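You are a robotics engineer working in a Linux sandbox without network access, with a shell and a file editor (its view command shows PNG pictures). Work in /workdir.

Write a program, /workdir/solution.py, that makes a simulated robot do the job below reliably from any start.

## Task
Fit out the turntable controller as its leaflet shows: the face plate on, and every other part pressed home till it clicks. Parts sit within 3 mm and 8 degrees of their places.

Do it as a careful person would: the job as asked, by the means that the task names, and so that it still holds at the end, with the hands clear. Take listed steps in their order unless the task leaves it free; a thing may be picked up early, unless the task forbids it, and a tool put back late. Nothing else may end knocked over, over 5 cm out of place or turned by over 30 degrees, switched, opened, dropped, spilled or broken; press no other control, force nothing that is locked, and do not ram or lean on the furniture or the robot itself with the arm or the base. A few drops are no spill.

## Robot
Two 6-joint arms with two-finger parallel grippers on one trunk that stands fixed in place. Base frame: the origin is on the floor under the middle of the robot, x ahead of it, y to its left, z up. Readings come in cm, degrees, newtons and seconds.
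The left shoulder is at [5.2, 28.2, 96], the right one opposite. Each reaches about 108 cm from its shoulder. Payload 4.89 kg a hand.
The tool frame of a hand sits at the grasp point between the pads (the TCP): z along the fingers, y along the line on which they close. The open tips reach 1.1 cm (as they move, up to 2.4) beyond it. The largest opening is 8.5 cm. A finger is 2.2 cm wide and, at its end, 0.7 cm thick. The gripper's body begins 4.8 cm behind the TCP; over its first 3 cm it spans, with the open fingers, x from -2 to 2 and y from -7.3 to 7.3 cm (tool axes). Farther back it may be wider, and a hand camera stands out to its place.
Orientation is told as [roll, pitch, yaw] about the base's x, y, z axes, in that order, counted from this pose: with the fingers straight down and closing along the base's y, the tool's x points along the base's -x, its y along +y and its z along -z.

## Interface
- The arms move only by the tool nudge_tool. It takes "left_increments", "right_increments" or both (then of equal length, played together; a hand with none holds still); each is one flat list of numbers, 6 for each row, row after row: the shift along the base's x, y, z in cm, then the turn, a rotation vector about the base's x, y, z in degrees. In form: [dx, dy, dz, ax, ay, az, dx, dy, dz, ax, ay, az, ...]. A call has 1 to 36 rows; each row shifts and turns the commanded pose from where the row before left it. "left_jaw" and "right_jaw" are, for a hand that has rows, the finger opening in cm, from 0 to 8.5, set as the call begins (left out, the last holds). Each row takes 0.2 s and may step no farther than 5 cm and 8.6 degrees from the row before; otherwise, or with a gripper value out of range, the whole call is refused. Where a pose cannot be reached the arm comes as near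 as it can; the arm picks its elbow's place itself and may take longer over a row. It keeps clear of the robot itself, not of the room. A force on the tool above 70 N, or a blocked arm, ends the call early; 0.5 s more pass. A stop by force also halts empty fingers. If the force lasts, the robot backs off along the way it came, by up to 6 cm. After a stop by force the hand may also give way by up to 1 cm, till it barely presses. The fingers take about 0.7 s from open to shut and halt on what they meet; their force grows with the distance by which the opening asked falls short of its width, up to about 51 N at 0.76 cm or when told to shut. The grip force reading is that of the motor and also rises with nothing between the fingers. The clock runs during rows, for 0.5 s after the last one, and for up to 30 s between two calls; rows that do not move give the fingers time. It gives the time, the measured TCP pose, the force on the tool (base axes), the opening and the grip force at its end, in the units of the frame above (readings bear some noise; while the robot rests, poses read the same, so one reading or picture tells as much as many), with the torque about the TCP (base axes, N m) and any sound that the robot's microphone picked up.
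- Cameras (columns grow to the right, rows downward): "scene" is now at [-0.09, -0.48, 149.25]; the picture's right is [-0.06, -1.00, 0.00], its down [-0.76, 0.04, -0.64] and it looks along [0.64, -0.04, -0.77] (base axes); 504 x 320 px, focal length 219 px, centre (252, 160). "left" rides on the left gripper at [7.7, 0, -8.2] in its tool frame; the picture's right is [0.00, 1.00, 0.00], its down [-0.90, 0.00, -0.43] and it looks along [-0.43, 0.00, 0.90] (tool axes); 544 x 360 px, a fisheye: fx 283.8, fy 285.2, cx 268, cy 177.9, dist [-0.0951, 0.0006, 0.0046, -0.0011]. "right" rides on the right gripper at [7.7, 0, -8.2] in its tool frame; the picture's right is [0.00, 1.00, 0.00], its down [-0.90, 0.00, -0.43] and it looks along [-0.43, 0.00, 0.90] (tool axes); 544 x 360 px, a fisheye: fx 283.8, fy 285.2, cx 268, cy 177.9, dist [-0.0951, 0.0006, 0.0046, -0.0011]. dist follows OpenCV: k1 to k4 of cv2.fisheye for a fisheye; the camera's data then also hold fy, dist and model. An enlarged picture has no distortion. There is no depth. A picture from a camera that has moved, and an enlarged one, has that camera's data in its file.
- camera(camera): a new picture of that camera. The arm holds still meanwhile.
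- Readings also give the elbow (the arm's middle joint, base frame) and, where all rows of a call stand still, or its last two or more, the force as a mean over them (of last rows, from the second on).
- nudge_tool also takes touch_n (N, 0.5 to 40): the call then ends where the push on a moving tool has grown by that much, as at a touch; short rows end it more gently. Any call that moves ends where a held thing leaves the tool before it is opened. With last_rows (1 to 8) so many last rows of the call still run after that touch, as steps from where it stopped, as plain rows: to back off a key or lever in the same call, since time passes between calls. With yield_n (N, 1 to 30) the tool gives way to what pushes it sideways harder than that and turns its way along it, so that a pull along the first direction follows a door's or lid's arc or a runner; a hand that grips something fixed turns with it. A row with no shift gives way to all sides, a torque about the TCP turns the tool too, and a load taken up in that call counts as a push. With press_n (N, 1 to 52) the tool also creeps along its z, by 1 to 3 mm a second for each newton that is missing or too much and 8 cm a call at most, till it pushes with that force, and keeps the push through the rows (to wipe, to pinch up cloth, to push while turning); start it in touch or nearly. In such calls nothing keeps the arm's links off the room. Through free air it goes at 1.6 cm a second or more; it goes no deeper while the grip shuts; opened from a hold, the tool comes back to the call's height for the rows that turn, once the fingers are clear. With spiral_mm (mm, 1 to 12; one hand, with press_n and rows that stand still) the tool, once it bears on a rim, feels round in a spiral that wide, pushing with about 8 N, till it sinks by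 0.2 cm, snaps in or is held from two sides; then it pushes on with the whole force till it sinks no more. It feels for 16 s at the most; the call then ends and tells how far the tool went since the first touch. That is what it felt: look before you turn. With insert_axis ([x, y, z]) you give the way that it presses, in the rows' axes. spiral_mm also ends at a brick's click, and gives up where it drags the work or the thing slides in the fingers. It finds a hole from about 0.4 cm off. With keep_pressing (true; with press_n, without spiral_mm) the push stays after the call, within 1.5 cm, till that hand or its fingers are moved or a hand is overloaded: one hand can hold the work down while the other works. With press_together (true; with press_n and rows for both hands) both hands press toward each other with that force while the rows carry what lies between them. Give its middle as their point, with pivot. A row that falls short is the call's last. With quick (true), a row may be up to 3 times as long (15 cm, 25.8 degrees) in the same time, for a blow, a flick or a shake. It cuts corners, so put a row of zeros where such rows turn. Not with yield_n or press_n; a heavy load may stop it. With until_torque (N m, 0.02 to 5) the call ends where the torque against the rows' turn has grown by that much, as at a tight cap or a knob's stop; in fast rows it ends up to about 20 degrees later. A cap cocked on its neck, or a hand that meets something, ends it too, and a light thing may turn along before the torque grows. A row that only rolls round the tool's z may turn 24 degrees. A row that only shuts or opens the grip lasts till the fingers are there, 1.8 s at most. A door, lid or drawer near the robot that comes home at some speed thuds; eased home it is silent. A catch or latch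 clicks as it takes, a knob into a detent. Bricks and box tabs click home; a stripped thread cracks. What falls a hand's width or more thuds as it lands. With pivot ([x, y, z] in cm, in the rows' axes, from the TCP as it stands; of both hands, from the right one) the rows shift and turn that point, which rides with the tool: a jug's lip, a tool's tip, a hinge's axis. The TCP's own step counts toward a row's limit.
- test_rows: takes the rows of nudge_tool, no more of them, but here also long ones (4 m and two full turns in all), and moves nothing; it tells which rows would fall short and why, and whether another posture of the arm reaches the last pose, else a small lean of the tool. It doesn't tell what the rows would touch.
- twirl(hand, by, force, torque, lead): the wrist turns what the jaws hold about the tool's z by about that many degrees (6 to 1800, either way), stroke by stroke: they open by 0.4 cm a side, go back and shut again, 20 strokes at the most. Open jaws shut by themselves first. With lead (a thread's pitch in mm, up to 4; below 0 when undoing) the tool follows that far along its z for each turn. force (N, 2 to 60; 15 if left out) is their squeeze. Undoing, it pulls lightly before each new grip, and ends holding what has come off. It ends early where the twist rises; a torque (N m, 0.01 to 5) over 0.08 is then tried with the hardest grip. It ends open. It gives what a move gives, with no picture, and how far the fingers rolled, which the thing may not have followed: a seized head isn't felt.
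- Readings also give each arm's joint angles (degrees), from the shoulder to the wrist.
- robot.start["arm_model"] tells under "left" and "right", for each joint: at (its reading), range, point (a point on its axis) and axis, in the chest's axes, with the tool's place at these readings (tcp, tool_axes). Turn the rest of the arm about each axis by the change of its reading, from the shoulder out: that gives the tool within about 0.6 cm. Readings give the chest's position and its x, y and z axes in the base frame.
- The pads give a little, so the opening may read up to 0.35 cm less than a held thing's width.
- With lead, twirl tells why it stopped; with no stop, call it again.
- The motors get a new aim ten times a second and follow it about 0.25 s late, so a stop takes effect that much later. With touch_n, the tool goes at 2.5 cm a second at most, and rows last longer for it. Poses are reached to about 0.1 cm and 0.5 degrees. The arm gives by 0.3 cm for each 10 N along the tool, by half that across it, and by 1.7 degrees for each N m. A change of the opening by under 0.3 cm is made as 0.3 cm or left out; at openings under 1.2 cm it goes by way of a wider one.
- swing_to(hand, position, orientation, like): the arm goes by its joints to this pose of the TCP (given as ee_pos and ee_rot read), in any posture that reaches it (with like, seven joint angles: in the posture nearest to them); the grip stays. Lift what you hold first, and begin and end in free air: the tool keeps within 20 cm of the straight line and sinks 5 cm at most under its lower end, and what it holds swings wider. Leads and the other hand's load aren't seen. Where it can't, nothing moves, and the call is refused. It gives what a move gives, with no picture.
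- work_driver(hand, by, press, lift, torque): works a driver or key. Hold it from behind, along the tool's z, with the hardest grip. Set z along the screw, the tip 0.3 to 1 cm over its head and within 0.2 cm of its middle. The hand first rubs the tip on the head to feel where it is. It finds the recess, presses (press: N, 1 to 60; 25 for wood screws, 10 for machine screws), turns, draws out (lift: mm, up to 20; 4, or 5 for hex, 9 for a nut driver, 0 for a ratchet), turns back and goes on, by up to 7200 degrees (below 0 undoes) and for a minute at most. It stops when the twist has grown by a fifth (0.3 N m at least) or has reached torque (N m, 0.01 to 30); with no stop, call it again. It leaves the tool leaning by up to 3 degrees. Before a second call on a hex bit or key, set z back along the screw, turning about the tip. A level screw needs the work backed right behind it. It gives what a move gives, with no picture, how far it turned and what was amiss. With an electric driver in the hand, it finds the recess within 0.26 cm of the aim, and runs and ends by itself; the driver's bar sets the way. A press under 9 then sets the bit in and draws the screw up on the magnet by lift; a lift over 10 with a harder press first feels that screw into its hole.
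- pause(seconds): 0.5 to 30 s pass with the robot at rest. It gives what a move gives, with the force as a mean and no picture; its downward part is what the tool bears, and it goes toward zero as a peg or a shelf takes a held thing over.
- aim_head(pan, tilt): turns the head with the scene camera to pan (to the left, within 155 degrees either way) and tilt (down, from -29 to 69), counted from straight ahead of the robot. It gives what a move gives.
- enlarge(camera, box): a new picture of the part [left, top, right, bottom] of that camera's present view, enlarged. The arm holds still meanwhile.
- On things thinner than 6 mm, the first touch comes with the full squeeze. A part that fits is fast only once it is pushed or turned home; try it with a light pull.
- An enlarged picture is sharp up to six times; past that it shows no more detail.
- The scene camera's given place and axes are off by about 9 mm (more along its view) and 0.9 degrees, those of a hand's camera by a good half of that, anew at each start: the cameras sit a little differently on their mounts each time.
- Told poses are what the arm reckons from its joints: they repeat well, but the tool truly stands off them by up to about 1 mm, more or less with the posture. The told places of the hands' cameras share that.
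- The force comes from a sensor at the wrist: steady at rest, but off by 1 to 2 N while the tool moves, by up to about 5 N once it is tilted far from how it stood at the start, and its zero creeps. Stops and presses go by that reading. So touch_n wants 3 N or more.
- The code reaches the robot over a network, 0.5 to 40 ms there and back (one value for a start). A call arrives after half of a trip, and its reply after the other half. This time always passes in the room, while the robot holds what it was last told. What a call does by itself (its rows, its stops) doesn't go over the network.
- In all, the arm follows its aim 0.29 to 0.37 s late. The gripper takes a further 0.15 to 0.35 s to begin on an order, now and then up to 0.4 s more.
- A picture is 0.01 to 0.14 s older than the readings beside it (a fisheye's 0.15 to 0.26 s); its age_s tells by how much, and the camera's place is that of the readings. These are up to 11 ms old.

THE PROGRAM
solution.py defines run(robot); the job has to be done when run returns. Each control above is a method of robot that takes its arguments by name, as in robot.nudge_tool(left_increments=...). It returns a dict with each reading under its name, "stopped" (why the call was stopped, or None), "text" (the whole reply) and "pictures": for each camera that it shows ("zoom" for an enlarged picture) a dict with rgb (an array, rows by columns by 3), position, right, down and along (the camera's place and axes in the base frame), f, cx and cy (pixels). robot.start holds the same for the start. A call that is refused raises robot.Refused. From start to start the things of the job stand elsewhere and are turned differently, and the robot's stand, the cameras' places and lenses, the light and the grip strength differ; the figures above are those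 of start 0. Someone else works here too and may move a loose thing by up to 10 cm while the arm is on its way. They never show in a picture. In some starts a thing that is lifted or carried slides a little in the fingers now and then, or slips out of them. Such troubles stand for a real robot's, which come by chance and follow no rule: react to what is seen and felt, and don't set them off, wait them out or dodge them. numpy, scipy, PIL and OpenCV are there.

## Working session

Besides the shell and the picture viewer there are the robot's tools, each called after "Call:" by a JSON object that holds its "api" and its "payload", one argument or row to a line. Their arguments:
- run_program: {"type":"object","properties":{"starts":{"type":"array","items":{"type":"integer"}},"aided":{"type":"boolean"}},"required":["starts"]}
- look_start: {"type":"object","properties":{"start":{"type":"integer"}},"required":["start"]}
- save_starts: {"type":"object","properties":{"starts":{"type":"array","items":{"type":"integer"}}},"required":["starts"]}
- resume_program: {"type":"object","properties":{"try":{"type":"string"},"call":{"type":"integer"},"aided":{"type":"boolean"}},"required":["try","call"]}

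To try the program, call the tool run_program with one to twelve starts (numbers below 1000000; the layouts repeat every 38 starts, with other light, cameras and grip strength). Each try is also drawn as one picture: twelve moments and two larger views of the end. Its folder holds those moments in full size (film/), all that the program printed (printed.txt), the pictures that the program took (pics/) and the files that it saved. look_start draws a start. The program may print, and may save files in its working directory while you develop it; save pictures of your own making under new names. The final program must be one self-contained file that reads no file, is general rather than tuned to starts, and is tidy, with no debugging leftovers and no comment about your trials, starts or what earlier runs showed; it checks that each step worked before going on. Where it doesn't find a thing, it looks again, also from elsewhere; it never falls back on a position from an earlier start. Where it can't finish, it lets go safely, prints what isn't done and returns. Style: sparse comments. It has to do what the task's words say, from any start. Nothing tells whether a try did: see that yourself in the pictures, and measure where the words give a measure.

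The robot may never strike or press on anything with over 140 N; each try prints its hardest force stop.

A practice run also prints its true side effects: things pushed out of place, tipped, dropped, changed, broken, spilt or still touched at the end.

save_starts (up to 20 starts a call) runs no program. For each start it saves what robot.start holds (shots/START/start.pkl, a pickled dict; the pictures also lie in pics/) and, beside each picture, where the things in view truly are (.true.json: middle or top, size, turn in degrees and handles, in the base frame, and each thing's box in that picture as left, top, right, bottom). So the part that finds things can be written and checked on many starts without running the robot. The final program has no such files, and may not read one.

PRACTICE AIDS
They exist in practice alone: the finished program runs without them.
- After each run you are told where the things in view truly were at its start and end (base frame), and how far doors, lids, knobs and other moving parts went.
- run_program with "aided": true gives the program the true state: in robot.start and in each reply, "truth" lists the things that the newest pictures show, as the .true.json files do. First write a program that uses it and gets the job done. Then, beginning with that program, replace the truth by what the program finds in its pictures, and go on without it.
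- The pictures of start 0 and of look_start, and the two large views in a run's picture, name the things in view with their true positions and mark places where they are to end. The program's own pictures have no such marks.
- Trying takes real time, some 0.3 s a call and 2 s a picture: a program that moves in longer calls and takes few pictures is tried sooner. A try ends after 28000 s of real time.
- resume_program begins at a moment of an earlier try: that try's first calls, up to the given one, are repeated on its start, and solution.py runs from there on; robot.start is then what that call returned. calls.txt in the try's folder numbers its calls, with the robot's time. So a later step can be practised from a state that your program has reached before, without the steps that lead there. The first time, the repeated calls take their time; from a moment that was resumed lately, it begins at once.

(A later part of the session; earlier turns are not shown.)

```bash
cd /workdir && cat src/l_plan.py src/m_work.py x_log.py x_job.py
```

```text
# ---------------------------------------------------------------- planning a grasp

SHIFTS = np.array([(u, 0, s) for u in np.arange(-1.2, 1.21, 0.15) for s in np.arange(-0.6, 2.41, 0.1)])
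LET_GO = 0.7


class Grip:
    """One way of turning the hand to a part, with all the places where the fingers could then sit."""

    def __init__(self, kind, R, width):
        self.R, self.width = R, width
        ends = abs(R[2, 1]) > 0.5
        middle = kind.middle if ends else np.mean(kind.grip) * Z
        half = np.minimum(kind.size / 2, 1.6)
        if ends:
            face = [(x, y, 0) for x in spaced(-half[0], half[0], 0.15) for y in spaced(-half[1], half[1], 0.15)]
            points, cell = 0.7 * np.array(face), 0.008
        elif kind.round:
            points, cell = np.outer(spaced(*kind.grip, 0.05), Z) - middle, 0.065
        else:
            way = np.abs(np.cross(R[:, 1], Z))
            face = [a * way + z * Z for a in spaced(-half @ way, half @ way, 0.15) for z in spaced(*kind.grip, 0.15)]
            points, cell = np.array(face) - middle, 0.0225
        on_pad = (points @ R)[None] - SHIFTS[:, None]
        area = cell * ((np.abs(on_pad[..., 0]) < 1.0) & (on_pad[..., 2] < -0.03)).sum(1)
        useful = (area > 0.3) & (SHIFTS[:, 2] - ((kind.corners - middle) @ R[:, 2]).min() < 4.2)
        self.shifts = SHIFTS[useful]
        self.cost = 25 / np.minimum(area[useful], 3.5) + 3 * np.abs(self.shifts[:, 0])
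        self.G = pose(R, middle - tip_reach(width) * R[:, 2])

    def at(self, i):
        """The tool's pose in the part's frame."""
        return self.G @ pose(p=self.shifts[i])

    def gaps(self, boxes, T, room, enough):
        """For each place of the fingers, how far these boxes of the tool stay from the room with the part at T."""
        tool = T @ self.G
        return clearance(moved(boxes, tool), room, self.shifts @ tool[:3, :3].T, enough)

    def fingers(self, margin):
        return np.vstack([finger_boxes(self.width)[::4], finger_boxes(self.width + margin)])


def grips(kind, up, steepest=66):
    """The grips on a part that come from above; up is the base's z in the part's frame."""
    closings = [X, -X, Y, -Y]
    if kind.round:
        first = unit(np.cross(Z, up)) if abs(up[2]) < 0.99 else X
        closings = [turn(Z, a) @ first for a in range(0, 360, 15)]
    for y in closings + [Z, -Z]:
        width = kind.size[np.abs(y).argmax()]
        if abs(y @ up) < 0.58 and width < 7:
            for a in np.arange(0, 360, 7.5):
                z = turn(y, a) @ (X if abs(y[2]) > 0.5 else -Z)
                if angle(z, -up) < steepest:
                    yield np.column_stack([np.cross(y, z), y, z]), width


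def tight(gap, least, easy, weight):
    """The cost of a narrow gap."""
    return np.where(gap < least, np.inf, weight * np.clip((easy - gap) / (easy - least), 0, 1) ** 2)


def way_out(T):
    """The steepest way up that doesn't drag the fingers across what lies between them."""
    return unit(Z - T[2, 1] * T[:3, 1])


class Move:
    """A hand takes a part by a grasp, with its fingers open by gape, and brings it to a goal pose."""

    def __init__(self, hand, grasp, width, gape, goal, seated):
        self.hand, self.grasp, self.width, self.gape = hand, grasp, width, gape
        self.goal, self.seated = goal, seated


class Planner:
    """Finds the move that brings a part to its seat, or else to a better position on the board."""

    def __init__(self, bench, part, seat, shunned):
        self.bench, self.part, self.kind, self.seat, self.shunned = bench, part, part.kind, seat, shunned
        self.room = np.vstack([bench.ground(), bench.standing()])
        self.clutter = bench.clutter(part)
        self.up = part.T[2, :3]
        self.turns = list(grips(self.kind, self.up))
        self.taken, self.tests = {}, 0

    def best(self):
        upright = self.up[2] > 0.9
        sideways = [lambda R: [way * np.cross(R[:, 1], Z if abs(R[2, 1]) < 0.5 else w) for way in (1, -1)
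                               for w in (X, Y)[:1 + (abs(R[2, 1]) > 0.5)]]]
        stages = [lambda: self.to_seat(0, 16)]
        stages += [] if upright else [lambda: self.to_board(lambda R: [Z])]
        stages += [lambda: self.to_seat(16, 39)]
        stages += [lambda: self.to_board((lambda R: [Z]) if upright else sideways[0])]
        stages += [lambda: self.to_board(lambda R: [-Z])]
        for worst in (110, 400):
            for stage in stages:
                for cost, move in stage():
                    if cost > worst:
                        break
                    if self.feasible(move):
                        return move
        return None

    def taking(self, n):
        """A grip, and for each place of the fingers the cost of taking the part so and the opening for that."""
        if n not in self.taken:
            grip, T = Grip(self.kind, *self.turns[n]), self.part.T
            cost, gape = np.full(len(grip.shifts), np.inf), 0
            tool = T @ grip.G
            if len(cost) and any(Posture(hand.side, tool).ok for hand in self.bench.hands):
                base = grip.cost + tight(grip.gaps(HAND_BODY, T, self.room, 2), 0.5, 2, 15)
                base += tight(grip.gaps(HAND_BODY, T, self.clutter, 1), -2, 0.6, 150)
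                base += 0.15 * angle(tool[:3, 2], -Z) + 25 * abs(tool[2, 1])
                base += sum(60 for R in self.shunned if np.linalg.norm(R - tool[:3, :3]) < 0.5)
                costs = [base + extra + tight(grip.gaps(grip.fingers(margin), T, self.room, 0.5), 0.04, 0.35, 14)
                         + tight(grip.gaps(grip.fingers(margin), T, self.clutter, 0.6), -1.2, 0.5, 250)
                         for margin, extra in ((1.7, 0), (0.8, 10))]
                cost, gape = np.minimum(*costs), grip.width + np.where(costs[0] <= costs[1], 1.7, 0.8)
            self.taken[n] = grip, cost, gape
        return self.taken[n]

    def reaching(self, hand, T, opening):
        """The cost of a hand's posture at pose T."""
        arm = Posture(hand.side, T)
        if not arm.ok or not Posture(hand.side, self.bench.over(hand, T, opening)).ok:
            return np.inf
        return 0.3 * max(abs(arm.wrist[2]) - 140, 0) + max(28 - arm.stretch, arm.stretch - 78, 0)

    def hands_for(self, grasp):
        tool = self.part.T @ grasp
        for hand in self.bench.hands:
            cost = self.reaching(hand, tool, OPEN)
            if cost < np.inf:
                yield hand, cost + 12 * (hand is not self.bench.hand), Posture(hand.side, tool).wrist

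    def to_seat(self, least, most):
        spins = range(0, 360, 15) if self.kind.round else (0,) if self.part.name == "face plate" else (0, 180)
        options, known = [], {}
        for n, (R, _) in enumerate(self.turns):
            lean = angle(R[:, 2], -Z)
            if not least <= lean < most or abs(R[2, 1]) > 0.5 or self.taking(n)[1].min(initial=np.inf) == np.inf:
                continue
            grip, taking, gape = self.taking(n)
            for goal in (self.seat @ pose(turn(Z, spin)) for spin in spins):
                key = tuple(np.round((goal @ grip.G)[:3].ravel(), 2) + 0.0)
                if key not in known:
                    known[key] = (tight(grip.gaps(grip.fingers(LET_GO), goal, self.room, 0.6), 0.1, 0.45, 20)
                                  + tight(grip.gaps(HAND_BODY, goal, self.room, 2), 0.5, 2, 15))
                cost = taking + known[key] + 1.2 * lean if len(known[key]) == len(taking) else taking + np.inf
                i = cost.argmin()
                if cost[i] < np.inf:
                    options.append((cost[i], grip.at(i), grip.width, gape[i], goal))
        moves, best = [], np.inf
        for cost, grasp, width, gape, goal in sorted(options, key=lambda option: option[0]):
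            if len(moves) > 40 and cost > best + 15:
                break
            for hand, effort, wrist in self.hands_for(grasp):
                effort += self.reaching(hand, goal @ grasp, width)
                effort += 0.02 * np.linalg.norm(wrist - Posture(hand.side, goal @ grasp).wrist)
                effort += 0.01 * np.linalg.norm(wrist - Posture(hand.side, hand.T).wrist)
                if effort < np.inf:
                    moves.append((cost + effort, Move(hand, grasp, width, gape, goal, True)))
                    best = min(best, cost + effort)
        return sorted(moves, key=lambda entry: entry[0])

    def to_board(self, ups):
        """Moves that set the part down on a free spot, with one of the directions ups(grip's turn) upward."""
        floor, options = box((0, 0, -5), (200, 200, 10)), []
        for n, (R, _) in enumerate(self.turns):
            for up in ups(R):
                lean = angle(R[:, 2], -up)
                if lean > 66 or self.taking(n)[1].min(initial=np.inf) == np.inf:
                    continue
                grip, taking, gape = self.taking(n)
                rest = pose(swing(up, Z))
                rest[:3, 3] = -carry(rest, self.kind.middle) * (1, 1, 0) - lowest(self.kind, rest) * Z
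                squat = carry(rest, self.kind.corners)[:, 2].max() < min(self.kind.size[:2]) * 1.3
                cost = taking + 0.15 * lean + tight(grip.gaps(HAND_BODY, rest, floor, 2), 0.5, 2, 15)
                cost += tight(grip.gaps(grip.fingers(0)[:6], rest, floor, 0.5), -0.35 if squat else 0.03, 0.3, 22)
                i = cost.argmin()
                if cost[i] < np.inf:
                    options += [(cost[i] + effort, hand, grip.at(i), grip.width, gape[i], rest, wrist)
                                for hand, effort, wrist in self.hands_for(grip.at(i))]
        spots = self.free_spots() if options else []
        for cost, hand, grasp, width, gape, rest, wrist in sorted(options, key=lambda option: option[0])[:25]:
            goals = []
            for dislike, spot in spots:
                for goal in (pose(turn(Z, yaw), spot) @ rest for yaw in range(0, 360, 20)):
                    arm = Posture(hand.side, goal @ grasp)
                    if arm.ok:
                        goals.append((dislike + 0.03 * np.linalg.norm(arm.wrist - wrist), goal))
            found = 0
            for _, goal in sorted(goals, key=lambda entry: entry[0]):
                tool = goal @ grasp
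                boxes = hand.boxes(tool, width + 2)
                if found < 2 and self.reaching(hand, tool, width) < 4 and clearance(boxes, self.clutter)[0] > 0.6:
                    if clearance(boxes, self.room[2:])[0] > 1.2:
                        found += 1
                        yield cost, Move(hand, grasp, width, gape, goal, False)

    def free_spots(self):
        """Places on the board with room round them, and how ill each would serve."""
        bench = self.bench
        spots = carry(bench.board, [(x, y, 0) for x in range(-27, 28, 2) for y in range(-11, 12, 2)])
        others = np.vstack([bench.standing(), self.clutter])
        room = clearance(box((0, 0, 1.5), (0.1, 0.1, 1)), others, spots, 9) - self.kind.radius
        base = min((hand.base for hand in bench.hands), key=lambda base: np.linalg.norm(base - self.seat[:3, 3]))
        far = np.linalg.norm((spots - base)[:, :2], axis=1)
        dislike = -3 * np.minimum(room, 5) + 0.5 * np.maximum(np.maximum(far - 82, 38 - far), 0)
        dislike += 0.08 * (np.linalg.norm(spots - self.part.point, axis=1) + np.linalg.norm(spots - self.seat[:3, 3], axis=1))
        chosen = []
        for i in np.argsort(dislike):
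            if room[i] > 1.5 and len(chosen) < 14 and all(np.linalg.norm(spots[i] - s) > 4.5 for _, s in chosen):
                chosen.append((dislike[i], spots[i]))
        return chosen

    def feasible(self, move):
        """Whether the arm stays clear on its way down to both ends, and can go from one to the other."""
        bench, hand = self.bench, move.hand
        take, put = self.part.T @ move.grasp, move.goal @ move.grasp
        rise = np.array([1.2, 3, 5.5])[:, None]
        for T, opening, way in ((take, move.gape, way_out(take)), (put, move.width + LET_GO, Z)):
            if clearance(body_boxes(hand.side, T), self.room, np.vstack([0 * Z, rise * way])).min() < 0.45:
                return False
            if clearance(moved(finger_boxes(opening), T), self.room, rise * way).min() < 0.05:
                return False
        above = [bench.over(hand, T, OPEN) for T in (take, shifted(put, 4 * Z))]
        across = next(bench.routes(hand, *above), None)
        there = next(bench.routes(hand, bench.over(hand, hand.T), above[0]), None)
        if across is None or there is None or self.tests > 30:
            return False
        self.tests += 1
        bench.use(hand)
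        there = next(bench.routes(hand, bench.over(hand, hand.T), above[0]), there)
        return hand.can(there + [take] * 3 + above[:1] * 3 + across + [put])

# ---------------------------------------------------------------- doing the job

def seats():
    """The steps in the leaflet's order: part, its pose on the chassis, and how far it sinks after entering."""
    def socket(name):
        return pose(p=(*BORES[name][0], PCB)), RIM - PCB

    yield "relay", *socket("relay")
    yield "capacitor", pose(p=(*CAP_RING, PCB)), RIM - PCB
    yield "fuse carrier", *socket("fuse 1")
    yield "fuse carrier", *socket("fuse 2")
    yield "short plug", *socket("short")
    yield "long plug", *socket("long")
    yield "timer", *socket("timer")
    yield "face plate", pose(p=(0, LAMP[1], 3.2)), 1.6
    for xy in SHAFTS:
        yield "knob", pose(p=(*xy, 5.0)), 1.15
    yield "lens", pose(p=(*LAMP, 4.75)), 0.95


def spun_like(kind, goal, T):
    """A round part's goal, spun about its axis to lie as near to pose T as it can."""
    return pose(swing(T[:3, 2], goal[:3, 2]) @ T[:3, :3], goal[:3, 3]) if kind.round else goal


def overlap(kind, T, view):
    """How well a part at pose T covers the patch of its colour: 0 to 1."""
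    outline = outline_near(view, kind.colour, carry(T, kind.middle), 0.5)
    if outline is None:
        return 0.0
    a, b = cv2.convexHull(outline), cv2.convexHull(np.float32(view.project(carry(T, kind.corners))))
    return cv2.intersectConvexConvex(a, b)[0] / max(cv2.contourArea(a), cv2.contourArea(b))


class Fitter:
    def __init__(self, robot):
        self.bench = Bench(robot)

    def fetch(self, name):
        """A loose part of this kind, looked at closely; the bench is searched anew while there is none."""
        bench, colour = self.bench, KINDS[name].colour
        for again in range(4):
            if again:
                bench.survey()
            while True:
                known = [part for part in bench.loose if part.name == name]
                if known:
                    return known[0]
                unknown = [part for part in bench.loose if part.colour == colour and part.name is None]
                if not unknown:
                    break
                bench.inspect(unknown[0])
        return None

    def confirm(self, part, view):
        """Checks that a part still lies where it was seen, and sharpens its pose."""
        give = (0.5, 0.5, 0.08), (1.5, 1.5, 8)
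        T, support = firm_match(part.kind.shape, part.T, [view], 0.3, give, 0.45)
        cover = 1.0 if part.colour == "white" else overlap(part.kind, T, view)
        if support < 0.25 or support + cover < 1.05:
            return False
        part.put(T)
        return True

    def pick(self, part, move):
        bench, hand = self.bench, move.hand
        if not bench.travel(hand, bench.over(hand, part.T @ move.grasp, OPEN), OPEN):
            return False
        if not self.confirm(part, hand.photo(part.point, part.kind.radius + 2.2, bench.screens())):
            return False
        goal = part.T @ move.grasp
        way = way_out(goal)
        hand.send([STILL] * 3, jaw=move.gape)
        near = shifted(goal, 0.6 * way)
        if hand.slide(shifted(goal, 4.5 * way)) and hand.slide(near, 0.5, touch_n=5):
            hand.settle(near)
            if not hand.slide(goal, 0.1, rest=1, touch_n=4):
                hand.slide(shifted(hand.T, 0.12 * way), rest=1)
        if np.linalg.norm(hand.T[:3, 3] - goal[:3, 3]) > 0.45:
            hand.slide(shifted(hand.T, 3 * way))
            return False
        hand.grip(0)
        if abs(hand.opening + 0.17 - move.width) > 0.35:
            hand.grip(move.gape)
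            hand.slide(shifted(hand.T, 3 * way))
            return False
        held, y = inverse(hand.T) @ part.T, move.grasp[:3, 1]
        R = swing(held[:3, :3] @ y, Y) @ held[:3, :3]
        part.put(pose(R, carry(held, part.kind.middle) * (1, 0, 1) - R @ part.kind.middle))
        bench.loose.remove(part)
        hand.load = part
        hand.slide(shifted(hand.T, 1.5 * way), 0.5)
        return True

    def holds(self, hand, width):
        return abs(hand.opening + 0.17 - width) < 0.45

    def check_load(self, hand, view, slack):
        """Measures how the part sits in the fingers; tells whether the picture bears that out."""
        part = hand.load
        give = (slack, 0.1, slack), (1, 25 * slack, 1)
        T, support = firm_match(part.kind.shape, part.T, [view.within(hand.T)], 0.3, give, 0.45)
        if support > 0.25:
            part.put(T)
        return support > 0.25

    def look_at_load(self, hand):
        part = hand.load
        self.check_load(hand, hand.photo(carry(hand.T, part.point), part.kind.radius + 0.9), 0.2)

    def let_go(self, hand, opening):
        hand.grip(opening)
        hand.load = None
        hand.slide(shifted(hand.T, 2.5 * Z), 0.8)

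    def set_down(self, move):
        bench, hand, part = self.bench, move.hand, move.hand.load
        if not bench.travel(hand, bench.over(hand, move.goal @ move.grasp)) or not self.holds(hand, move.width):
            return False
        self.look_at_load(hand)
        now = hand.T @ part.T
        R = swing(now[:3, :3] @ move.goal[2, :3], Z) @ now[:3, :3]
        goal = pose(R, move.goal[:3, 3]) @ inverse(part.T)
        if hand.slide(shifted(goal, 4 * Z)) and hand.slide(shifted(goal, 0.6 * Z), 0.5, touch_n=5):
            hand.settle(shifted(goal, 0.6 * Z), 0.15)
            hand.slide(shifted(goal, -0.4 * Z), 0.06, touch_n=3)
        placed = hand.T @ part.T
        self.let_go(hand, move.width + 1.6)
        placed = at_rest(part.kind, placed)[0]
        part.put(shifted(placed, (bench.level - lowest(part.kind, placed)) * Z))
        bench.loose.insert(0, part)
        return True

    def check_chassis(self, view, spread):
        bench = self.bench
        T, support = firm_match(bench.assembly, bench.chassis, [view], spread, ((1, 1, 0.3), (0.4, 0.4, 4)), 0.6)
        return T if support > 0.45 else None

    def insert(self, move, seat, depth):
        bench, hand, part = self.bench, move.hand, move.hand.load
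        seat = inverse(bench.chassis) @ move.goal
        if not bench.travel(hand, bench.over(hand, move.goal @ move.grasp)) or not self.holds(hand, move.width):
            return False
        self.look_at_load(hand)
        chassis = bench.chassis
        for height, radius in ((None, 10), (depth + 0.5, 7), (depth + 0.5, 7)):
            if height:
                goal = spun_like(part.kind, chassis @ seat, hand.T @ part.T) @ inverse(part.T)
                off = np.linalg.norm((goal[:3, 3] - hand.T[:3, 3])[:2])
                if off < 0.25 and hand.T[2, 3] - goal[2, 3] < height + 0.3:
                    break
                hand.slide(pose(goal[:3, :3], (*goal[:2, 3], hand.T[2, 3])))
                hand.slide(shifted(goal, height * Z), 0.5, touch_n=5)
                hand.settle(shifted(goal, height * Z), 0.12)
                hand.send([STILL] * 2)
            view = hand.photo(carry(chassis, seat[:3, 3] + depth * Z), radius)
            if height:
                self.check_load(hand, view, 0.1)
            view.blockers += part.kind.shape.placed(hand.T @ part.T)
            chassis = self.check_chassis(view, 0.3)
            if chassis is None:
                return False
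        goal = spun_like(part.kind, chassis @ seat, hand.T @ part.T) @ inverse(part.T)
        hand.settle(shifted(goal, (depth + 0.25) * Z), 0.06)
        clicks = hand.clicks
        self.press(hand, goal, part)
        self.let_go(hand, move.width + LET_GO)
        part.put(seat)
        bench.fitted.append(part)
        bench.assembly = bench.assembly.joined(part.kind.shape, seat)
        return True

    def press(self, hand, goal, part):
        for force, rows in ((8, 6), (20, 5), (35, 5), (50, 6))[:1 if part.name == "face plate" else 4]:
            clicks = hand.clicks
            hand.send([STILL] * rows, press_n=force, insert_axis=[0, 0, -1])
            print(part.name, force, np.round(hand.T[:3, 3] - goal[:3, 3], 2), hand.force, hand.clicks - clicks)
            if hand.clicks > clicks:
                break

    def fit(self, name, seat, depth):
        bench, shunned = self.bench, []
        for _ in range(6):
            part = self.fetch(name)
            if part is None:
                return False
            move = Planner(bench, part, bench.chassis @ seat, shunned).best()
            if move is None:
                return False
            if not self.pick(part, move):
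                part.name = None
                continue
            done = self.insert(move, seat, depth) if move.seated else self.set_down(move)
            if not done:
                raise GiveUp("lost")
            if move.seated:
                return True
        return False

    def work(self):
        bench = self.bench
        bench.find_board()
        bench.find_chassis()
        bench.use(bench.hand)
        bench.survey()
        for name, seat, depth in seats():
            if not self.fit(name, seat, depth):
                print("not fitted:", name)
        for hand in bench.hands:
            bench.park(hand)
import pickle,time,traceback
LOG=[]; NPIC=[0]; SEEN={}
class Spy:
    def __init__(s,r): s._r=r; s.start=r.start; s.Refused=r.Refused; s.n=0; s.t=0; s.last=r.start
    def __getattr__(s,k):
        f=getattr(s._r,k)
        def call(**a):
            r=f(**a); s.n+=1; s.t=r.get('t',s.t); s.last=r
            for t in r.get('truth',[]): SEEN[(t['name'],round(t['centre'][0]/1.5),round(t['centre'][1]/1.5))]=t
            if k=='nudge_tool':
                h='left' if 'left_increments' in a else 'right'
                extra=[l for l in r['text'].split('\n') if not l.startswith(('left_','right_','chest','head','t:','left joints','right joints'))]+[q for q in r if 'sound' in q]
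                LOG.append(('move',s.n,s.t,h,len(a[h+'_increments'])//6,{q:v for q,v in a.items() if 'incr' not in q},r[h+'_ee_pos'],r[h+'_ee_rot'],r.get(h+'_mean force',r[h+'_wrist_force']),r[h+'_opening'],r['stopped'],extra))
            if k=='test_rows' and 'short' in r['text']: LOG.append(('note',s.n,s.t,'short',r['text'][:200]))
            return r
        return call
SPY=[None]
def note(*a): LOG.append(('note',SPY[0].n,SPY[0].t,*a))
def pack(v): return dict(n=v.n,T=v.T.copy(),told=v.told,f=v.f,centre=v.centre,cast=v.cast,blockers=list(v.blockers))
_vi=View.__init__
def _init(s,*a,**k): _vi(s,*a,**k); s.n=SPY[0].n
View.__init__=_init
def plain(x):
    if isinstance(x,View): return pack(x)
    if isinstance(x,(list,tuple)): return [plain(y) for y in x]
    if isinstance(x,Kind): return next(n for n in KINDS if KINDS[n] is x)
    if isinstance(x,Shape): return next((n for n in KINDS if KINDS[n].shape is x),'assembly')
    if isinstance(x,Part): return dict(name=x.name,colour=x.colour,point=x.point,T=x.T)
    if isinstance(x,Hand): return x.side
    if isinstance(x,np.ndarray): return x.copy()
    if isinstance(x,(int,float,str,bool,type(None),np.floating,np.bool_)): return x
    return str(type(x))
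def watch(owner,name):
    f=owner[name] if isinstance(owner,dict) else getattr(owner,name)
    def g(*a,**k):
        before=plain(a); n=SPY[0].n; t0=time.process_time()
        try: r=f(*a,**k)
        except BaseException as e: LOG.append(('call',SPY[0].n,SPY[0].t,name,before,repr(e),n,0)); raise
        LOG.append(('call',SPY[0].n,SPY[0].t,name,before,plain(r),n,time.process_time()-t0)); return r
    owner.__setitem__(name,g) if isinstance(owner,dict) else setattr(owner,name,g)
for _n in('read_part','read_plate','calibration','find_leaflet','find_chassis','sightings','board_in_scene'): watch(globals(),_n)
watch(Bench,'inspect')
def logged(f):
    def run(robot):
        SPY[0]=Spy(robot)
        try: f(SPY[0])
        except Exception: traceback.print_exc()
        finally: pickle.dump((LOG,list(SEEN.values())),open('log.pkl','wb')); print('calls',SPY[0].n,'t',SPY[0].t,'cpu',round(time.process_time()))
    return run
watch(globals(),'firm_match'); watch(globals(),'overlap')
for _n in('confirm','pick','check_load','set_down','insert','check_chassis','fit'): watch(Fitter,_n)
_best=Planner.best
def best(s):
    t0=time.process_time(); m=_best(s)
    note('plan',s.part.name,s.part.T,m and dict(hand=m.hand.side,grasp=m.grasp,width=m.width,gape=m.gape,goal=m.goal,seated=m.seated),time.process_time()-t0,s.room,s.clutter); return m
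Planner.best=best
_sv=Bench.survey
def survey(b): _sv(b); note('map',b.board,b.chassis,b.leaflet,b.cloth,plain(b.loose))
Bench.survey=survey
@logged
def run(robot): Fitter(robot).work()
```

```bash
cd /workdir && cat src/c_view.py src/g_colour.py src/h_pose.py
```

```text
# ---------------------------------------------------------------- matching shapes to pictures

def told_camera(picture):
    axes = np.column_stack([picture["right"], picture["down"], picture["along"]])
    return pose(Rotation.from_matrix(axes).as_matrix(), picture["position"])


class View:
    """An undistorted picture, where it was taken from, and the solids that block it."""

    def __init__(self, picture, correction=np.eye(4), blockers=(), cast=np.zeros(2)):
        self.rgb = np.ascontiguousarray(picture["rgb"])
        self.soft = cv2.GaussianBlur(self.rgb.astype(np.float32), (0, 0), 0.9)
        self.cast = cast
        self.f = picture["f"]
        self.centre = np.array([picture["cx"], picture["cy"]]) - 0.5
        self.size = np.array(self.rgb.shape[1::-1])
        self.told = told_camera(picture)
        self.T = self.told @ correction
        self.blockers = list(blockers)

    @property
    def eye(self):
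        return self.T[:3, 3]

    def within(self, T):
        """The same view, told in the frame that stands at pose T."""
        view, R = copy.copy(self), T[:3, :3]
        view.T = inverse(T) @ self.T
        view.blockers = [np.column_stack([s[:, :3] @ R, s[:, 3] - s[:, :3] @ T[:3, 3]]) for s in self.blockers]
        return view

    def local(self, points):
        return (np.asarray(points, float) - self.eye) @ self.T[:3, :3]

    def project(self, points):
        q = self.local(points)
        return self.centre + self.f * q[..., :2] / np.maximum(q[..., 2:], 1e-3)

    def rays(self, pixels):
        q = (np.asarray(pixels, float) - self.centre) / self.f
        return unit(np.concatenate([q, np.ones_like(q[..., :1])], -1) @ self.T[:3, :3].T)

    def on_level(self, pixels, z):
        d = self.rays(pixels)
        return self.eye + d * (z - self.eye[2]) / np.minimum(d[..., 2:], -1e-3)

    def shows(self, pixels, border=3):
        return ((pixels > border) & (pixels < self.size - 1 - border)).all(-1)

    def scale(self, point):
        return self.f / max(self.local(point)[2], 1.0)

    def unblocked(self):
        grid = np.stack(np.meshgrid(*(spaced(0, n, 8) for n in self.size)), -1)
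        covered = hidden(self.eye + 20 * self.rays(grid.reshape(-1, 2)), self.eye, self.blockers)
        return cv2.resize(np.float32(~covered).reshape(grid.shape[:2]), tuple(self.size.tolist()))

    def sample(self, pixels, image=None):
        px = np.asarray(pixels, np.float32)
        return cv2.remap(self.soft if image is None else image, px[..., 0], px[..., 1],
                         cv2.INTER_LINEAR, borderMode=cv2.BORDER_REPLICATE)


class Edges:
    """A shape's visible edges in one view, with the picture's contrast across each."""

    def __init__(self, shape, T, view, reach, judge=None):
        rows, points, across, contour = shape.outline(carry(inverse(T), view.eye))
        world = carry(T, points)
        pixels = view.project(world)
        keep = view.shows(pixels) & ~hidden(world, view.eye, view.blockers)
        self.view, self.rows, self.points = view, rows[keep], points[keep]
        self.contour, self.pixels = contour[keep], pixels[keep]
        if not keep.any():
            return
        ray = unit(world[keep] - view.eye)
        out = across[keep] @ T[:3, :3].T
        along = view.project(world[keep] + 0.01 * np.cross(ray, out)) - self.pixels
        self.normal = unit(along[:, ::-1] * [1, -1])
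        self.normal[((view.project(world[keep] + 0.01 * out) - self.pixels) * self.normal).sum(1) < 0] *= -1
        stride = max(1.0, reach / 14)
        steps = np.arange(-int(reach / stride) - 2, int(reach / stride) + 3) * stride
        line = self.pixels[:, None] + steps[None, :, None] * self.normal[:, None]
        side = 2.0 * self.normal[:, None, ::-1] * [1, -1]
        colour = (view.sample(line - side) + view.sample(line) + view.sample(line + side)) / 3
        change = np.linalg.norm(colour[:, 2:] - colour[:, :-2], axis=2)
        change /= np.sqrt(colour[:, 1:-1].mean(2) / 128 + 0.1)
        low, mid, high = change[:, :-2], change[:, 1:-1], change[:, 2:]
        peak = (mid > low) & (mid >= high) & view.shows(line[:, 2:-2], 1)
        self.offset = steps[2:-2] + stride * 0.5 * (low - high) / np.minimum(low - 2 * mid + high, -1e-6) * peak
        self.strength = peak * mid ** 2 / (mid ** 2 + 14.0 ** 2)
        if judge:
            self.strength *= judge(self, colour)

    def pull(self, pixels, sigma):
        """For edges now at these pixels: the way to the likeliest match, and how sure it is."""
        gap = self.offset - ((pixels - self.pixels) * self.normal).sum(1)[:, None]
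        weight = self.strength * np.exp(-0.5 * (gap / sigma) ** 2)
        total = weight.sum(1)
        return (weight * gap).sum(1) / (total + 1e-9), total / (total + 0.25), weight.max(1)


def match(shape, T, views, sigmas, give=(2.0, 20.0), anchor=None, judge=None):
    """Moves pose T till the shape's edges lie on the pictures' edges.

    sigmas: the search widths in cm, round by round. give: how far the pose may stray from the
    anchor, in cm and degrees (one value each, or one for each of the base's axes).
    Returns the pose and the share of its edges that the pictures bear out.
    """
    anchor = T if anchor is None else anchor
    stiffness = 1 / np.concatenate([np.broadcast_to(give[0], 3), np.radians(np.broadcast_to(give[1], 3))]) ** 2
    support = []
    for sigma in sigmas:
        widths = [max(sigma * v.scale(T[:3, 3]), 0.9) for v in views]
        found = [(Edges(shape, T, v, 2.5 * w + 1, judge), w) for v, w in zip(views, widths)]
        for _ in range(3):
            stray = np.concatenate([anchor[:3, 3] - T[:3, 3], np.radians(turn_between(T, anchor))])
            H, g, support = np.diag(stiffness), stiffness * stray, []
            for edges, width in found:
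                if not len(edges.rows):
                    continue
                view, world = edges.view, carry(T, edges.points)
                gap, sure, best = edges.pull(view.project(world), width)
                q = view.local(world)
                slope = np.column_stack([edges.normal, -(edges.normal * q[:, :2]).sum(1) / q[:, 2]])
                slope = (slope * view.f / q[:, 2:]) @ view.T[:3, :3].T
                J = np.hstack([slope, np.cross(world - T[:3, 3], slope)])
                w = sure / (2 * width) ** 2
                H, g = H + (J.T * w) @ J, g + J.T @ (w * gap)
                support.append(best)
            d = np.linalg.solve(H, g)
            T = pose(cv2.Rodrigues(d[3:])[0] @ T[:3, :3], T[:3, 3] + d[:3])
    return T, float(np.concatenate(support).mean()) if support else 0.0


# ---------------------------------------------------------------- colours

BOARD_TINT = np.array([-0.23, 0.16])
HUES = {"red": (0, 24), "orange": (-52, 26), "green": (-148, 30), "purple": (70, 38), "blue": (130, 24)}


def tint(rgb):
    """Red and blue against green, as logarithms: zero for grey, and the same in sun and shade."""
    level = np.log(rgb + 4.0)
    return level[..., ::2] - level[..., 1:2]


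def colour_cast(rgb, cast):
    """A camera's cast, from the work board; the old value where the picture shows little of it."""
    tints = tint(cv2.blur(rgb, (5, 5))[::4, ::4]).reshape(-1, 2) - BOARD_TINT
    for width in (0.16, 0.1, 0.06):
        near = np.linalg.norm(tints - cast, axis=1) < width
        if near.mean() > 0.06:
            cast = np.median(tints[near], axis=0)
    return cast


def surroundings(view, scale):
    """The prevailing colour of the 8 cm round each pixel; scale is in pixels per cm."""
    small = cv2.resize(view.rgb, None, fx=min(1, 3 / scale), fy=min(1, 3 / scale), interpolation=cv2.INTER_AREA)
    ground = cv2.medianBlur(cv2.copyMakeBorder(small, *[12] * 4, cv2.BORDER_REFLECT), 25)[12:-12, 12:-12]
    return cv2.resize(np.float32(ground) + 1, view.rgb.shape[1::-1])


def colour_mask(view, colour, scale, dark=0.6):
    tints = tint(cv2.GaussianBlur(view.soft, (0, 0), 0.8)) - view.cast
    u, v = tints[..., 0], tints[..., 1]
    depth = np.hypot(u, v)
    if colour == "board":
        mask = np.linalg.norm(tints - 0.95 * BOARD_TINT, axis=2) < 0.13
    elif colour == "white":
        mask = (depth < 0.12) & (view.soft.mean(2) > 70)
    elif colour == "black":
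        ground = surroundings(view, scale)
        ratio = view.soft.mean(2) / ground.mean(2)
        greyer = (tint(ground) - view.cast - tints) @ unit(BOARD_TINT) > 0.14
        mask = ((depth < 0.17) & (ratio < np.where(greyer, 0.88, dark))) | ((depth < 0.5) & (ratio < 0.6 * dark))
    else:
        hue, width = HUES[colour]
        mask = (np.abs((np.degrees(np.arctan2(v, u)) - hue + 180) % 360 - 180) < width) & (depth > 0.27)
        if colour == "blue":
            mask &= v + 0.45 * u > 0.16
    return mask.astype(np.uint8)


def blobs(mask, scale, thin=0.2):
    """The outlines of a mask's patches, without anything thinner than so many cm."""
    size = 2 * int(thin * scale / 2) + 1
    mask = cv2.morphologyEx(mask, cv2.MORPH_CLOSE, np.ones((3, 3), np.uint8))
    for outline in cv2.findContours(mask, cv2.RETR_EXTERNAL, cv2.CHAIN_APPROX_NONE)[0]:
        if cv2.contourArea(outline) > 0.02 * scale ** 2:
            cv2.drawContours(mask, [outline], 0, 1, -1)
    mask = cv2.morphologyEx(mask, cv2.MORPH_OPEN, cv2.getStructuringElement(cv2.MORPH_ELLIPSE, (size, size)))
    found = cv2.findContours(mask, cv2.RETR_EXTERNAL, cv2.CHAIN_APPROX_NONE)[0]
    return [c[:, 0].astype(np.float32) for c in found if cv2.contourArea(c) > 0.3 * scale ** 2]


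def footprint(points):
    """The pose and size of the smallest level rectangle round these points, with x along its length."""
    middle, size, yaw = cv2.minAreaRect(np.float32(points[:, :2]))
    return pose(turn(Z, yaw + 90 * (size[1] > size[0])), (*middle, points[:, 2].mean())), np.sort(size)[::-1]


def outline_near(view, colour, point, reach, dark=0.6):
    """The patch of this colour that lies at a point, or within reach of it."""
    scale, pixel = view.scale(point), tuple(view.project(point))
    found = blobs(colour_mask(view, colour, scale, dark), scale, 0.55 if colour == "black" else 0.2)
    found = [(cv2.pointPolygonTest(cv2.convexHull(c), pixel, True) / scale, c) for c in found]
    inside, outline = max(found, key=lambda pair: pair[0], default=(-99, None))
    return outline if inside > -reach else None

# ---------------------------------------------------------------- how a part lies

def resting_turns(kind):
    """The ways in which a part can rest on a level top, heading aside."""
    turns = [np.eye(3), turn(X, 90), turn(X, 180)]
    return turns if kind.round else turns + [turn(Y, 90)]


def trial_turns(kind):
    """Orientations to try, and which of them are resting ones."""
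    resting = [turn(Z, yaw) @ R for R in resting_turns(kind) for yaw in range(0, 360, 6)]
    n = np.arange(500)
    angles = np.column_stack([n * 137.508, np.degrees(np.arccos(1 - (2 * n + 1) / len(n))), 0 * n])
    angles = np.vstack([angles + (0, 0, roll) for roll in range(0, 1 if kind.round else 180, 10)])
    turns = np.concatenate([resting, Rotation.from_euler("ZYZ", angles, degrees=True).as_matrix()])
    return turns, np.arange(len(turns)) < len(resting)


def apart(kind, R, others):
    """The angles between one orientation and others, counting a part's symmetry."""
    agree = others[..., :, 2] @ R[:, 2]
    if not kind.round:
        agree = np.minimum(agree, np.abs(others[..., :, 0] @ R[:, 0]))
    return np.degrees(np.arccos(np.clip(agree, -1, 1)))


def touching_planes(view, outline):
    """Planes through the camera that touch an outline, as rows of normal and offset."""
    t = np.arange(24) * np.pi / 12
    ways = np.column_stack([np.cos(t), np.sin(t)])
    reach = outline @ ways.T
    normals = unit(np.column_stack([view.f * ways, ways @ view.centre - reach.max(0)])) @ view.T[:3, :3].T
    return np.column_stack([normals, normals @ view.eye])[view.shows(outline[reach.argmax(0)], 1)]


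def loss(gap):
    """A patch may be too large, by a shadow or a neighbour, more often than too small."""
    return np.log1p((gap / 0.06) ** 2) * np.where(gap > 0, 1, 1.5)


def likely_poses(kind, planes, count):
    """The poses, each unlike the others, in which a part fills the space between the planes best."""
    turns, resting = trial_turns(kind)
    normals = planes[:, :3]
    room = planes[:, 3] - (np.float32(normals @ turns) @ np.float32(kind.corners.T)).max(2)
    weight = np.ones_like(room)
    for width in (0.3, 0.15, 0.08, 0.08):
        H = (weight @ (normals[:, :, None] * normals[:, None]).reshape(-1, 9)).reshape(-1, 3, 3)
        places = np.linalg.solve(H + 1e-9 * np.eye(3), ((weight * room) @ normals)[..., None])[..., 0]
        gap = room - places @ normals.T
        weight = np.where(gap > 0, 1, 1.5) / (1 + (gap / width) ** 2)
    cost, poses = loss(gap).mean(1), []
    for free in (resting.copy(), ~resting):
        for _ in range(count):
            if free.any():
                best = np.flatnonzero(free)[cost[free].argmin()]
                poses.append(pose(turns[best], places[best]))
                free &= apart(kind, turns[best], turns) > 25
    return poses


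def at_rest(kind, T):
    """The resting pose nearest to T, and how far it is turned from T."""
    up = T[2, :3]
    ways = [Z, -Z] + ([unit(up * (1, 1, 0))] if kind.round else [X, -X, Y, -Y])
    way = T[:3, :3] @ max(ways, key=lambda w: w @ up)
    R = swing(way, Z) @ T[:3, :3]
    return pose(R, carry(T, kind.middle) - R @ kind.middle), angle(way, Z)


def lowest(kind, T):
    return carry(T, kind.corners)[:, 2].min()


def end_marks(kind, T, view):
    """How well the ends that face the camera agree with a light top and a plain foot: -1 to 1."""
    facing = unit(view.eye - T[:3, 3]) @ T[:3, 2]
    if kind.colour not in ("purple", "black") or not kind.round or abs(facing) < 0.2:
        return 0.0
    t = np.arange(12) * np.pi / 6
    ring = 0.55 * np.column_stack([np.cos(t), np.sin(t), 0 * t]) + (0, 0, kind.size[2] * (facing > 0))
    pixels, scale = view.project(carry(T, ring))[None], view.scale(T[:3, 3])
    if kind.colour == "purple":
        light = view.sample(pixels, colour_mask(view, "purple", scale)) == 0
    else:
        light = view.sample(pixels).mean(2) > 0.68 * view.sample(pixels, surroundings(view, scale)).mean(2)
    return (2 * light.mean() - 1) * np.sign(facing)


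def read_part(names, views, point, levels):
    """Which of these kinds of part lies at the point, and how: a list of (score, name, pose), best first."""
    colour = KINDS[names[0]].colour
    bounds = []
    for dark in (0.6, 0.42) if colour == "black" else (0.6,):
        outlines = [(v, outline_near(v, colour, point, 1.5, dark)) for v in views]
        planes = [touching_planes(v, outline) for v, outline in outlines if outline is not None]
        if len(planes) > 1:
            bounds.append(np.vstack(planes))
    readings = []
    for name in names:
        kind, tried = KINDS[name], []
        for T in (T for planes in bounds if len(planes) > 12 for T in likely_poses(kind, planes, 3)):
            if any(apart(kind, T[:3, :3], U[:3, :3]) < 8 and np.linalg.norm(T - U) < 0.3 for U in tried):
                continue
            tried.append(T)
            T, support = match(kind.shape, T, views, (0.14, 0.08, 0.04, 0.025), (0.5, 15))
            corners = carry(T, kind.corners)
            misfit = min(loss(p[:, 3] - (p[:, :3] @ corners.T).max(1)).mean() for p in bounds)
            adrift = np.abs(lowest(kind, T) - np.array(levels)).min()
            score = support - 0.12 * misfit - 0.2 * min(adrift, 1) - 0.06 * min(at_rest(kind, T)[1] / 8, 1)
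            readings.append((score + 0.1 * np.mean([end_marks(kind, T, v) for v in views]), name, T))
    return sorted(readings, key=lambda reading: -reading[0])
```

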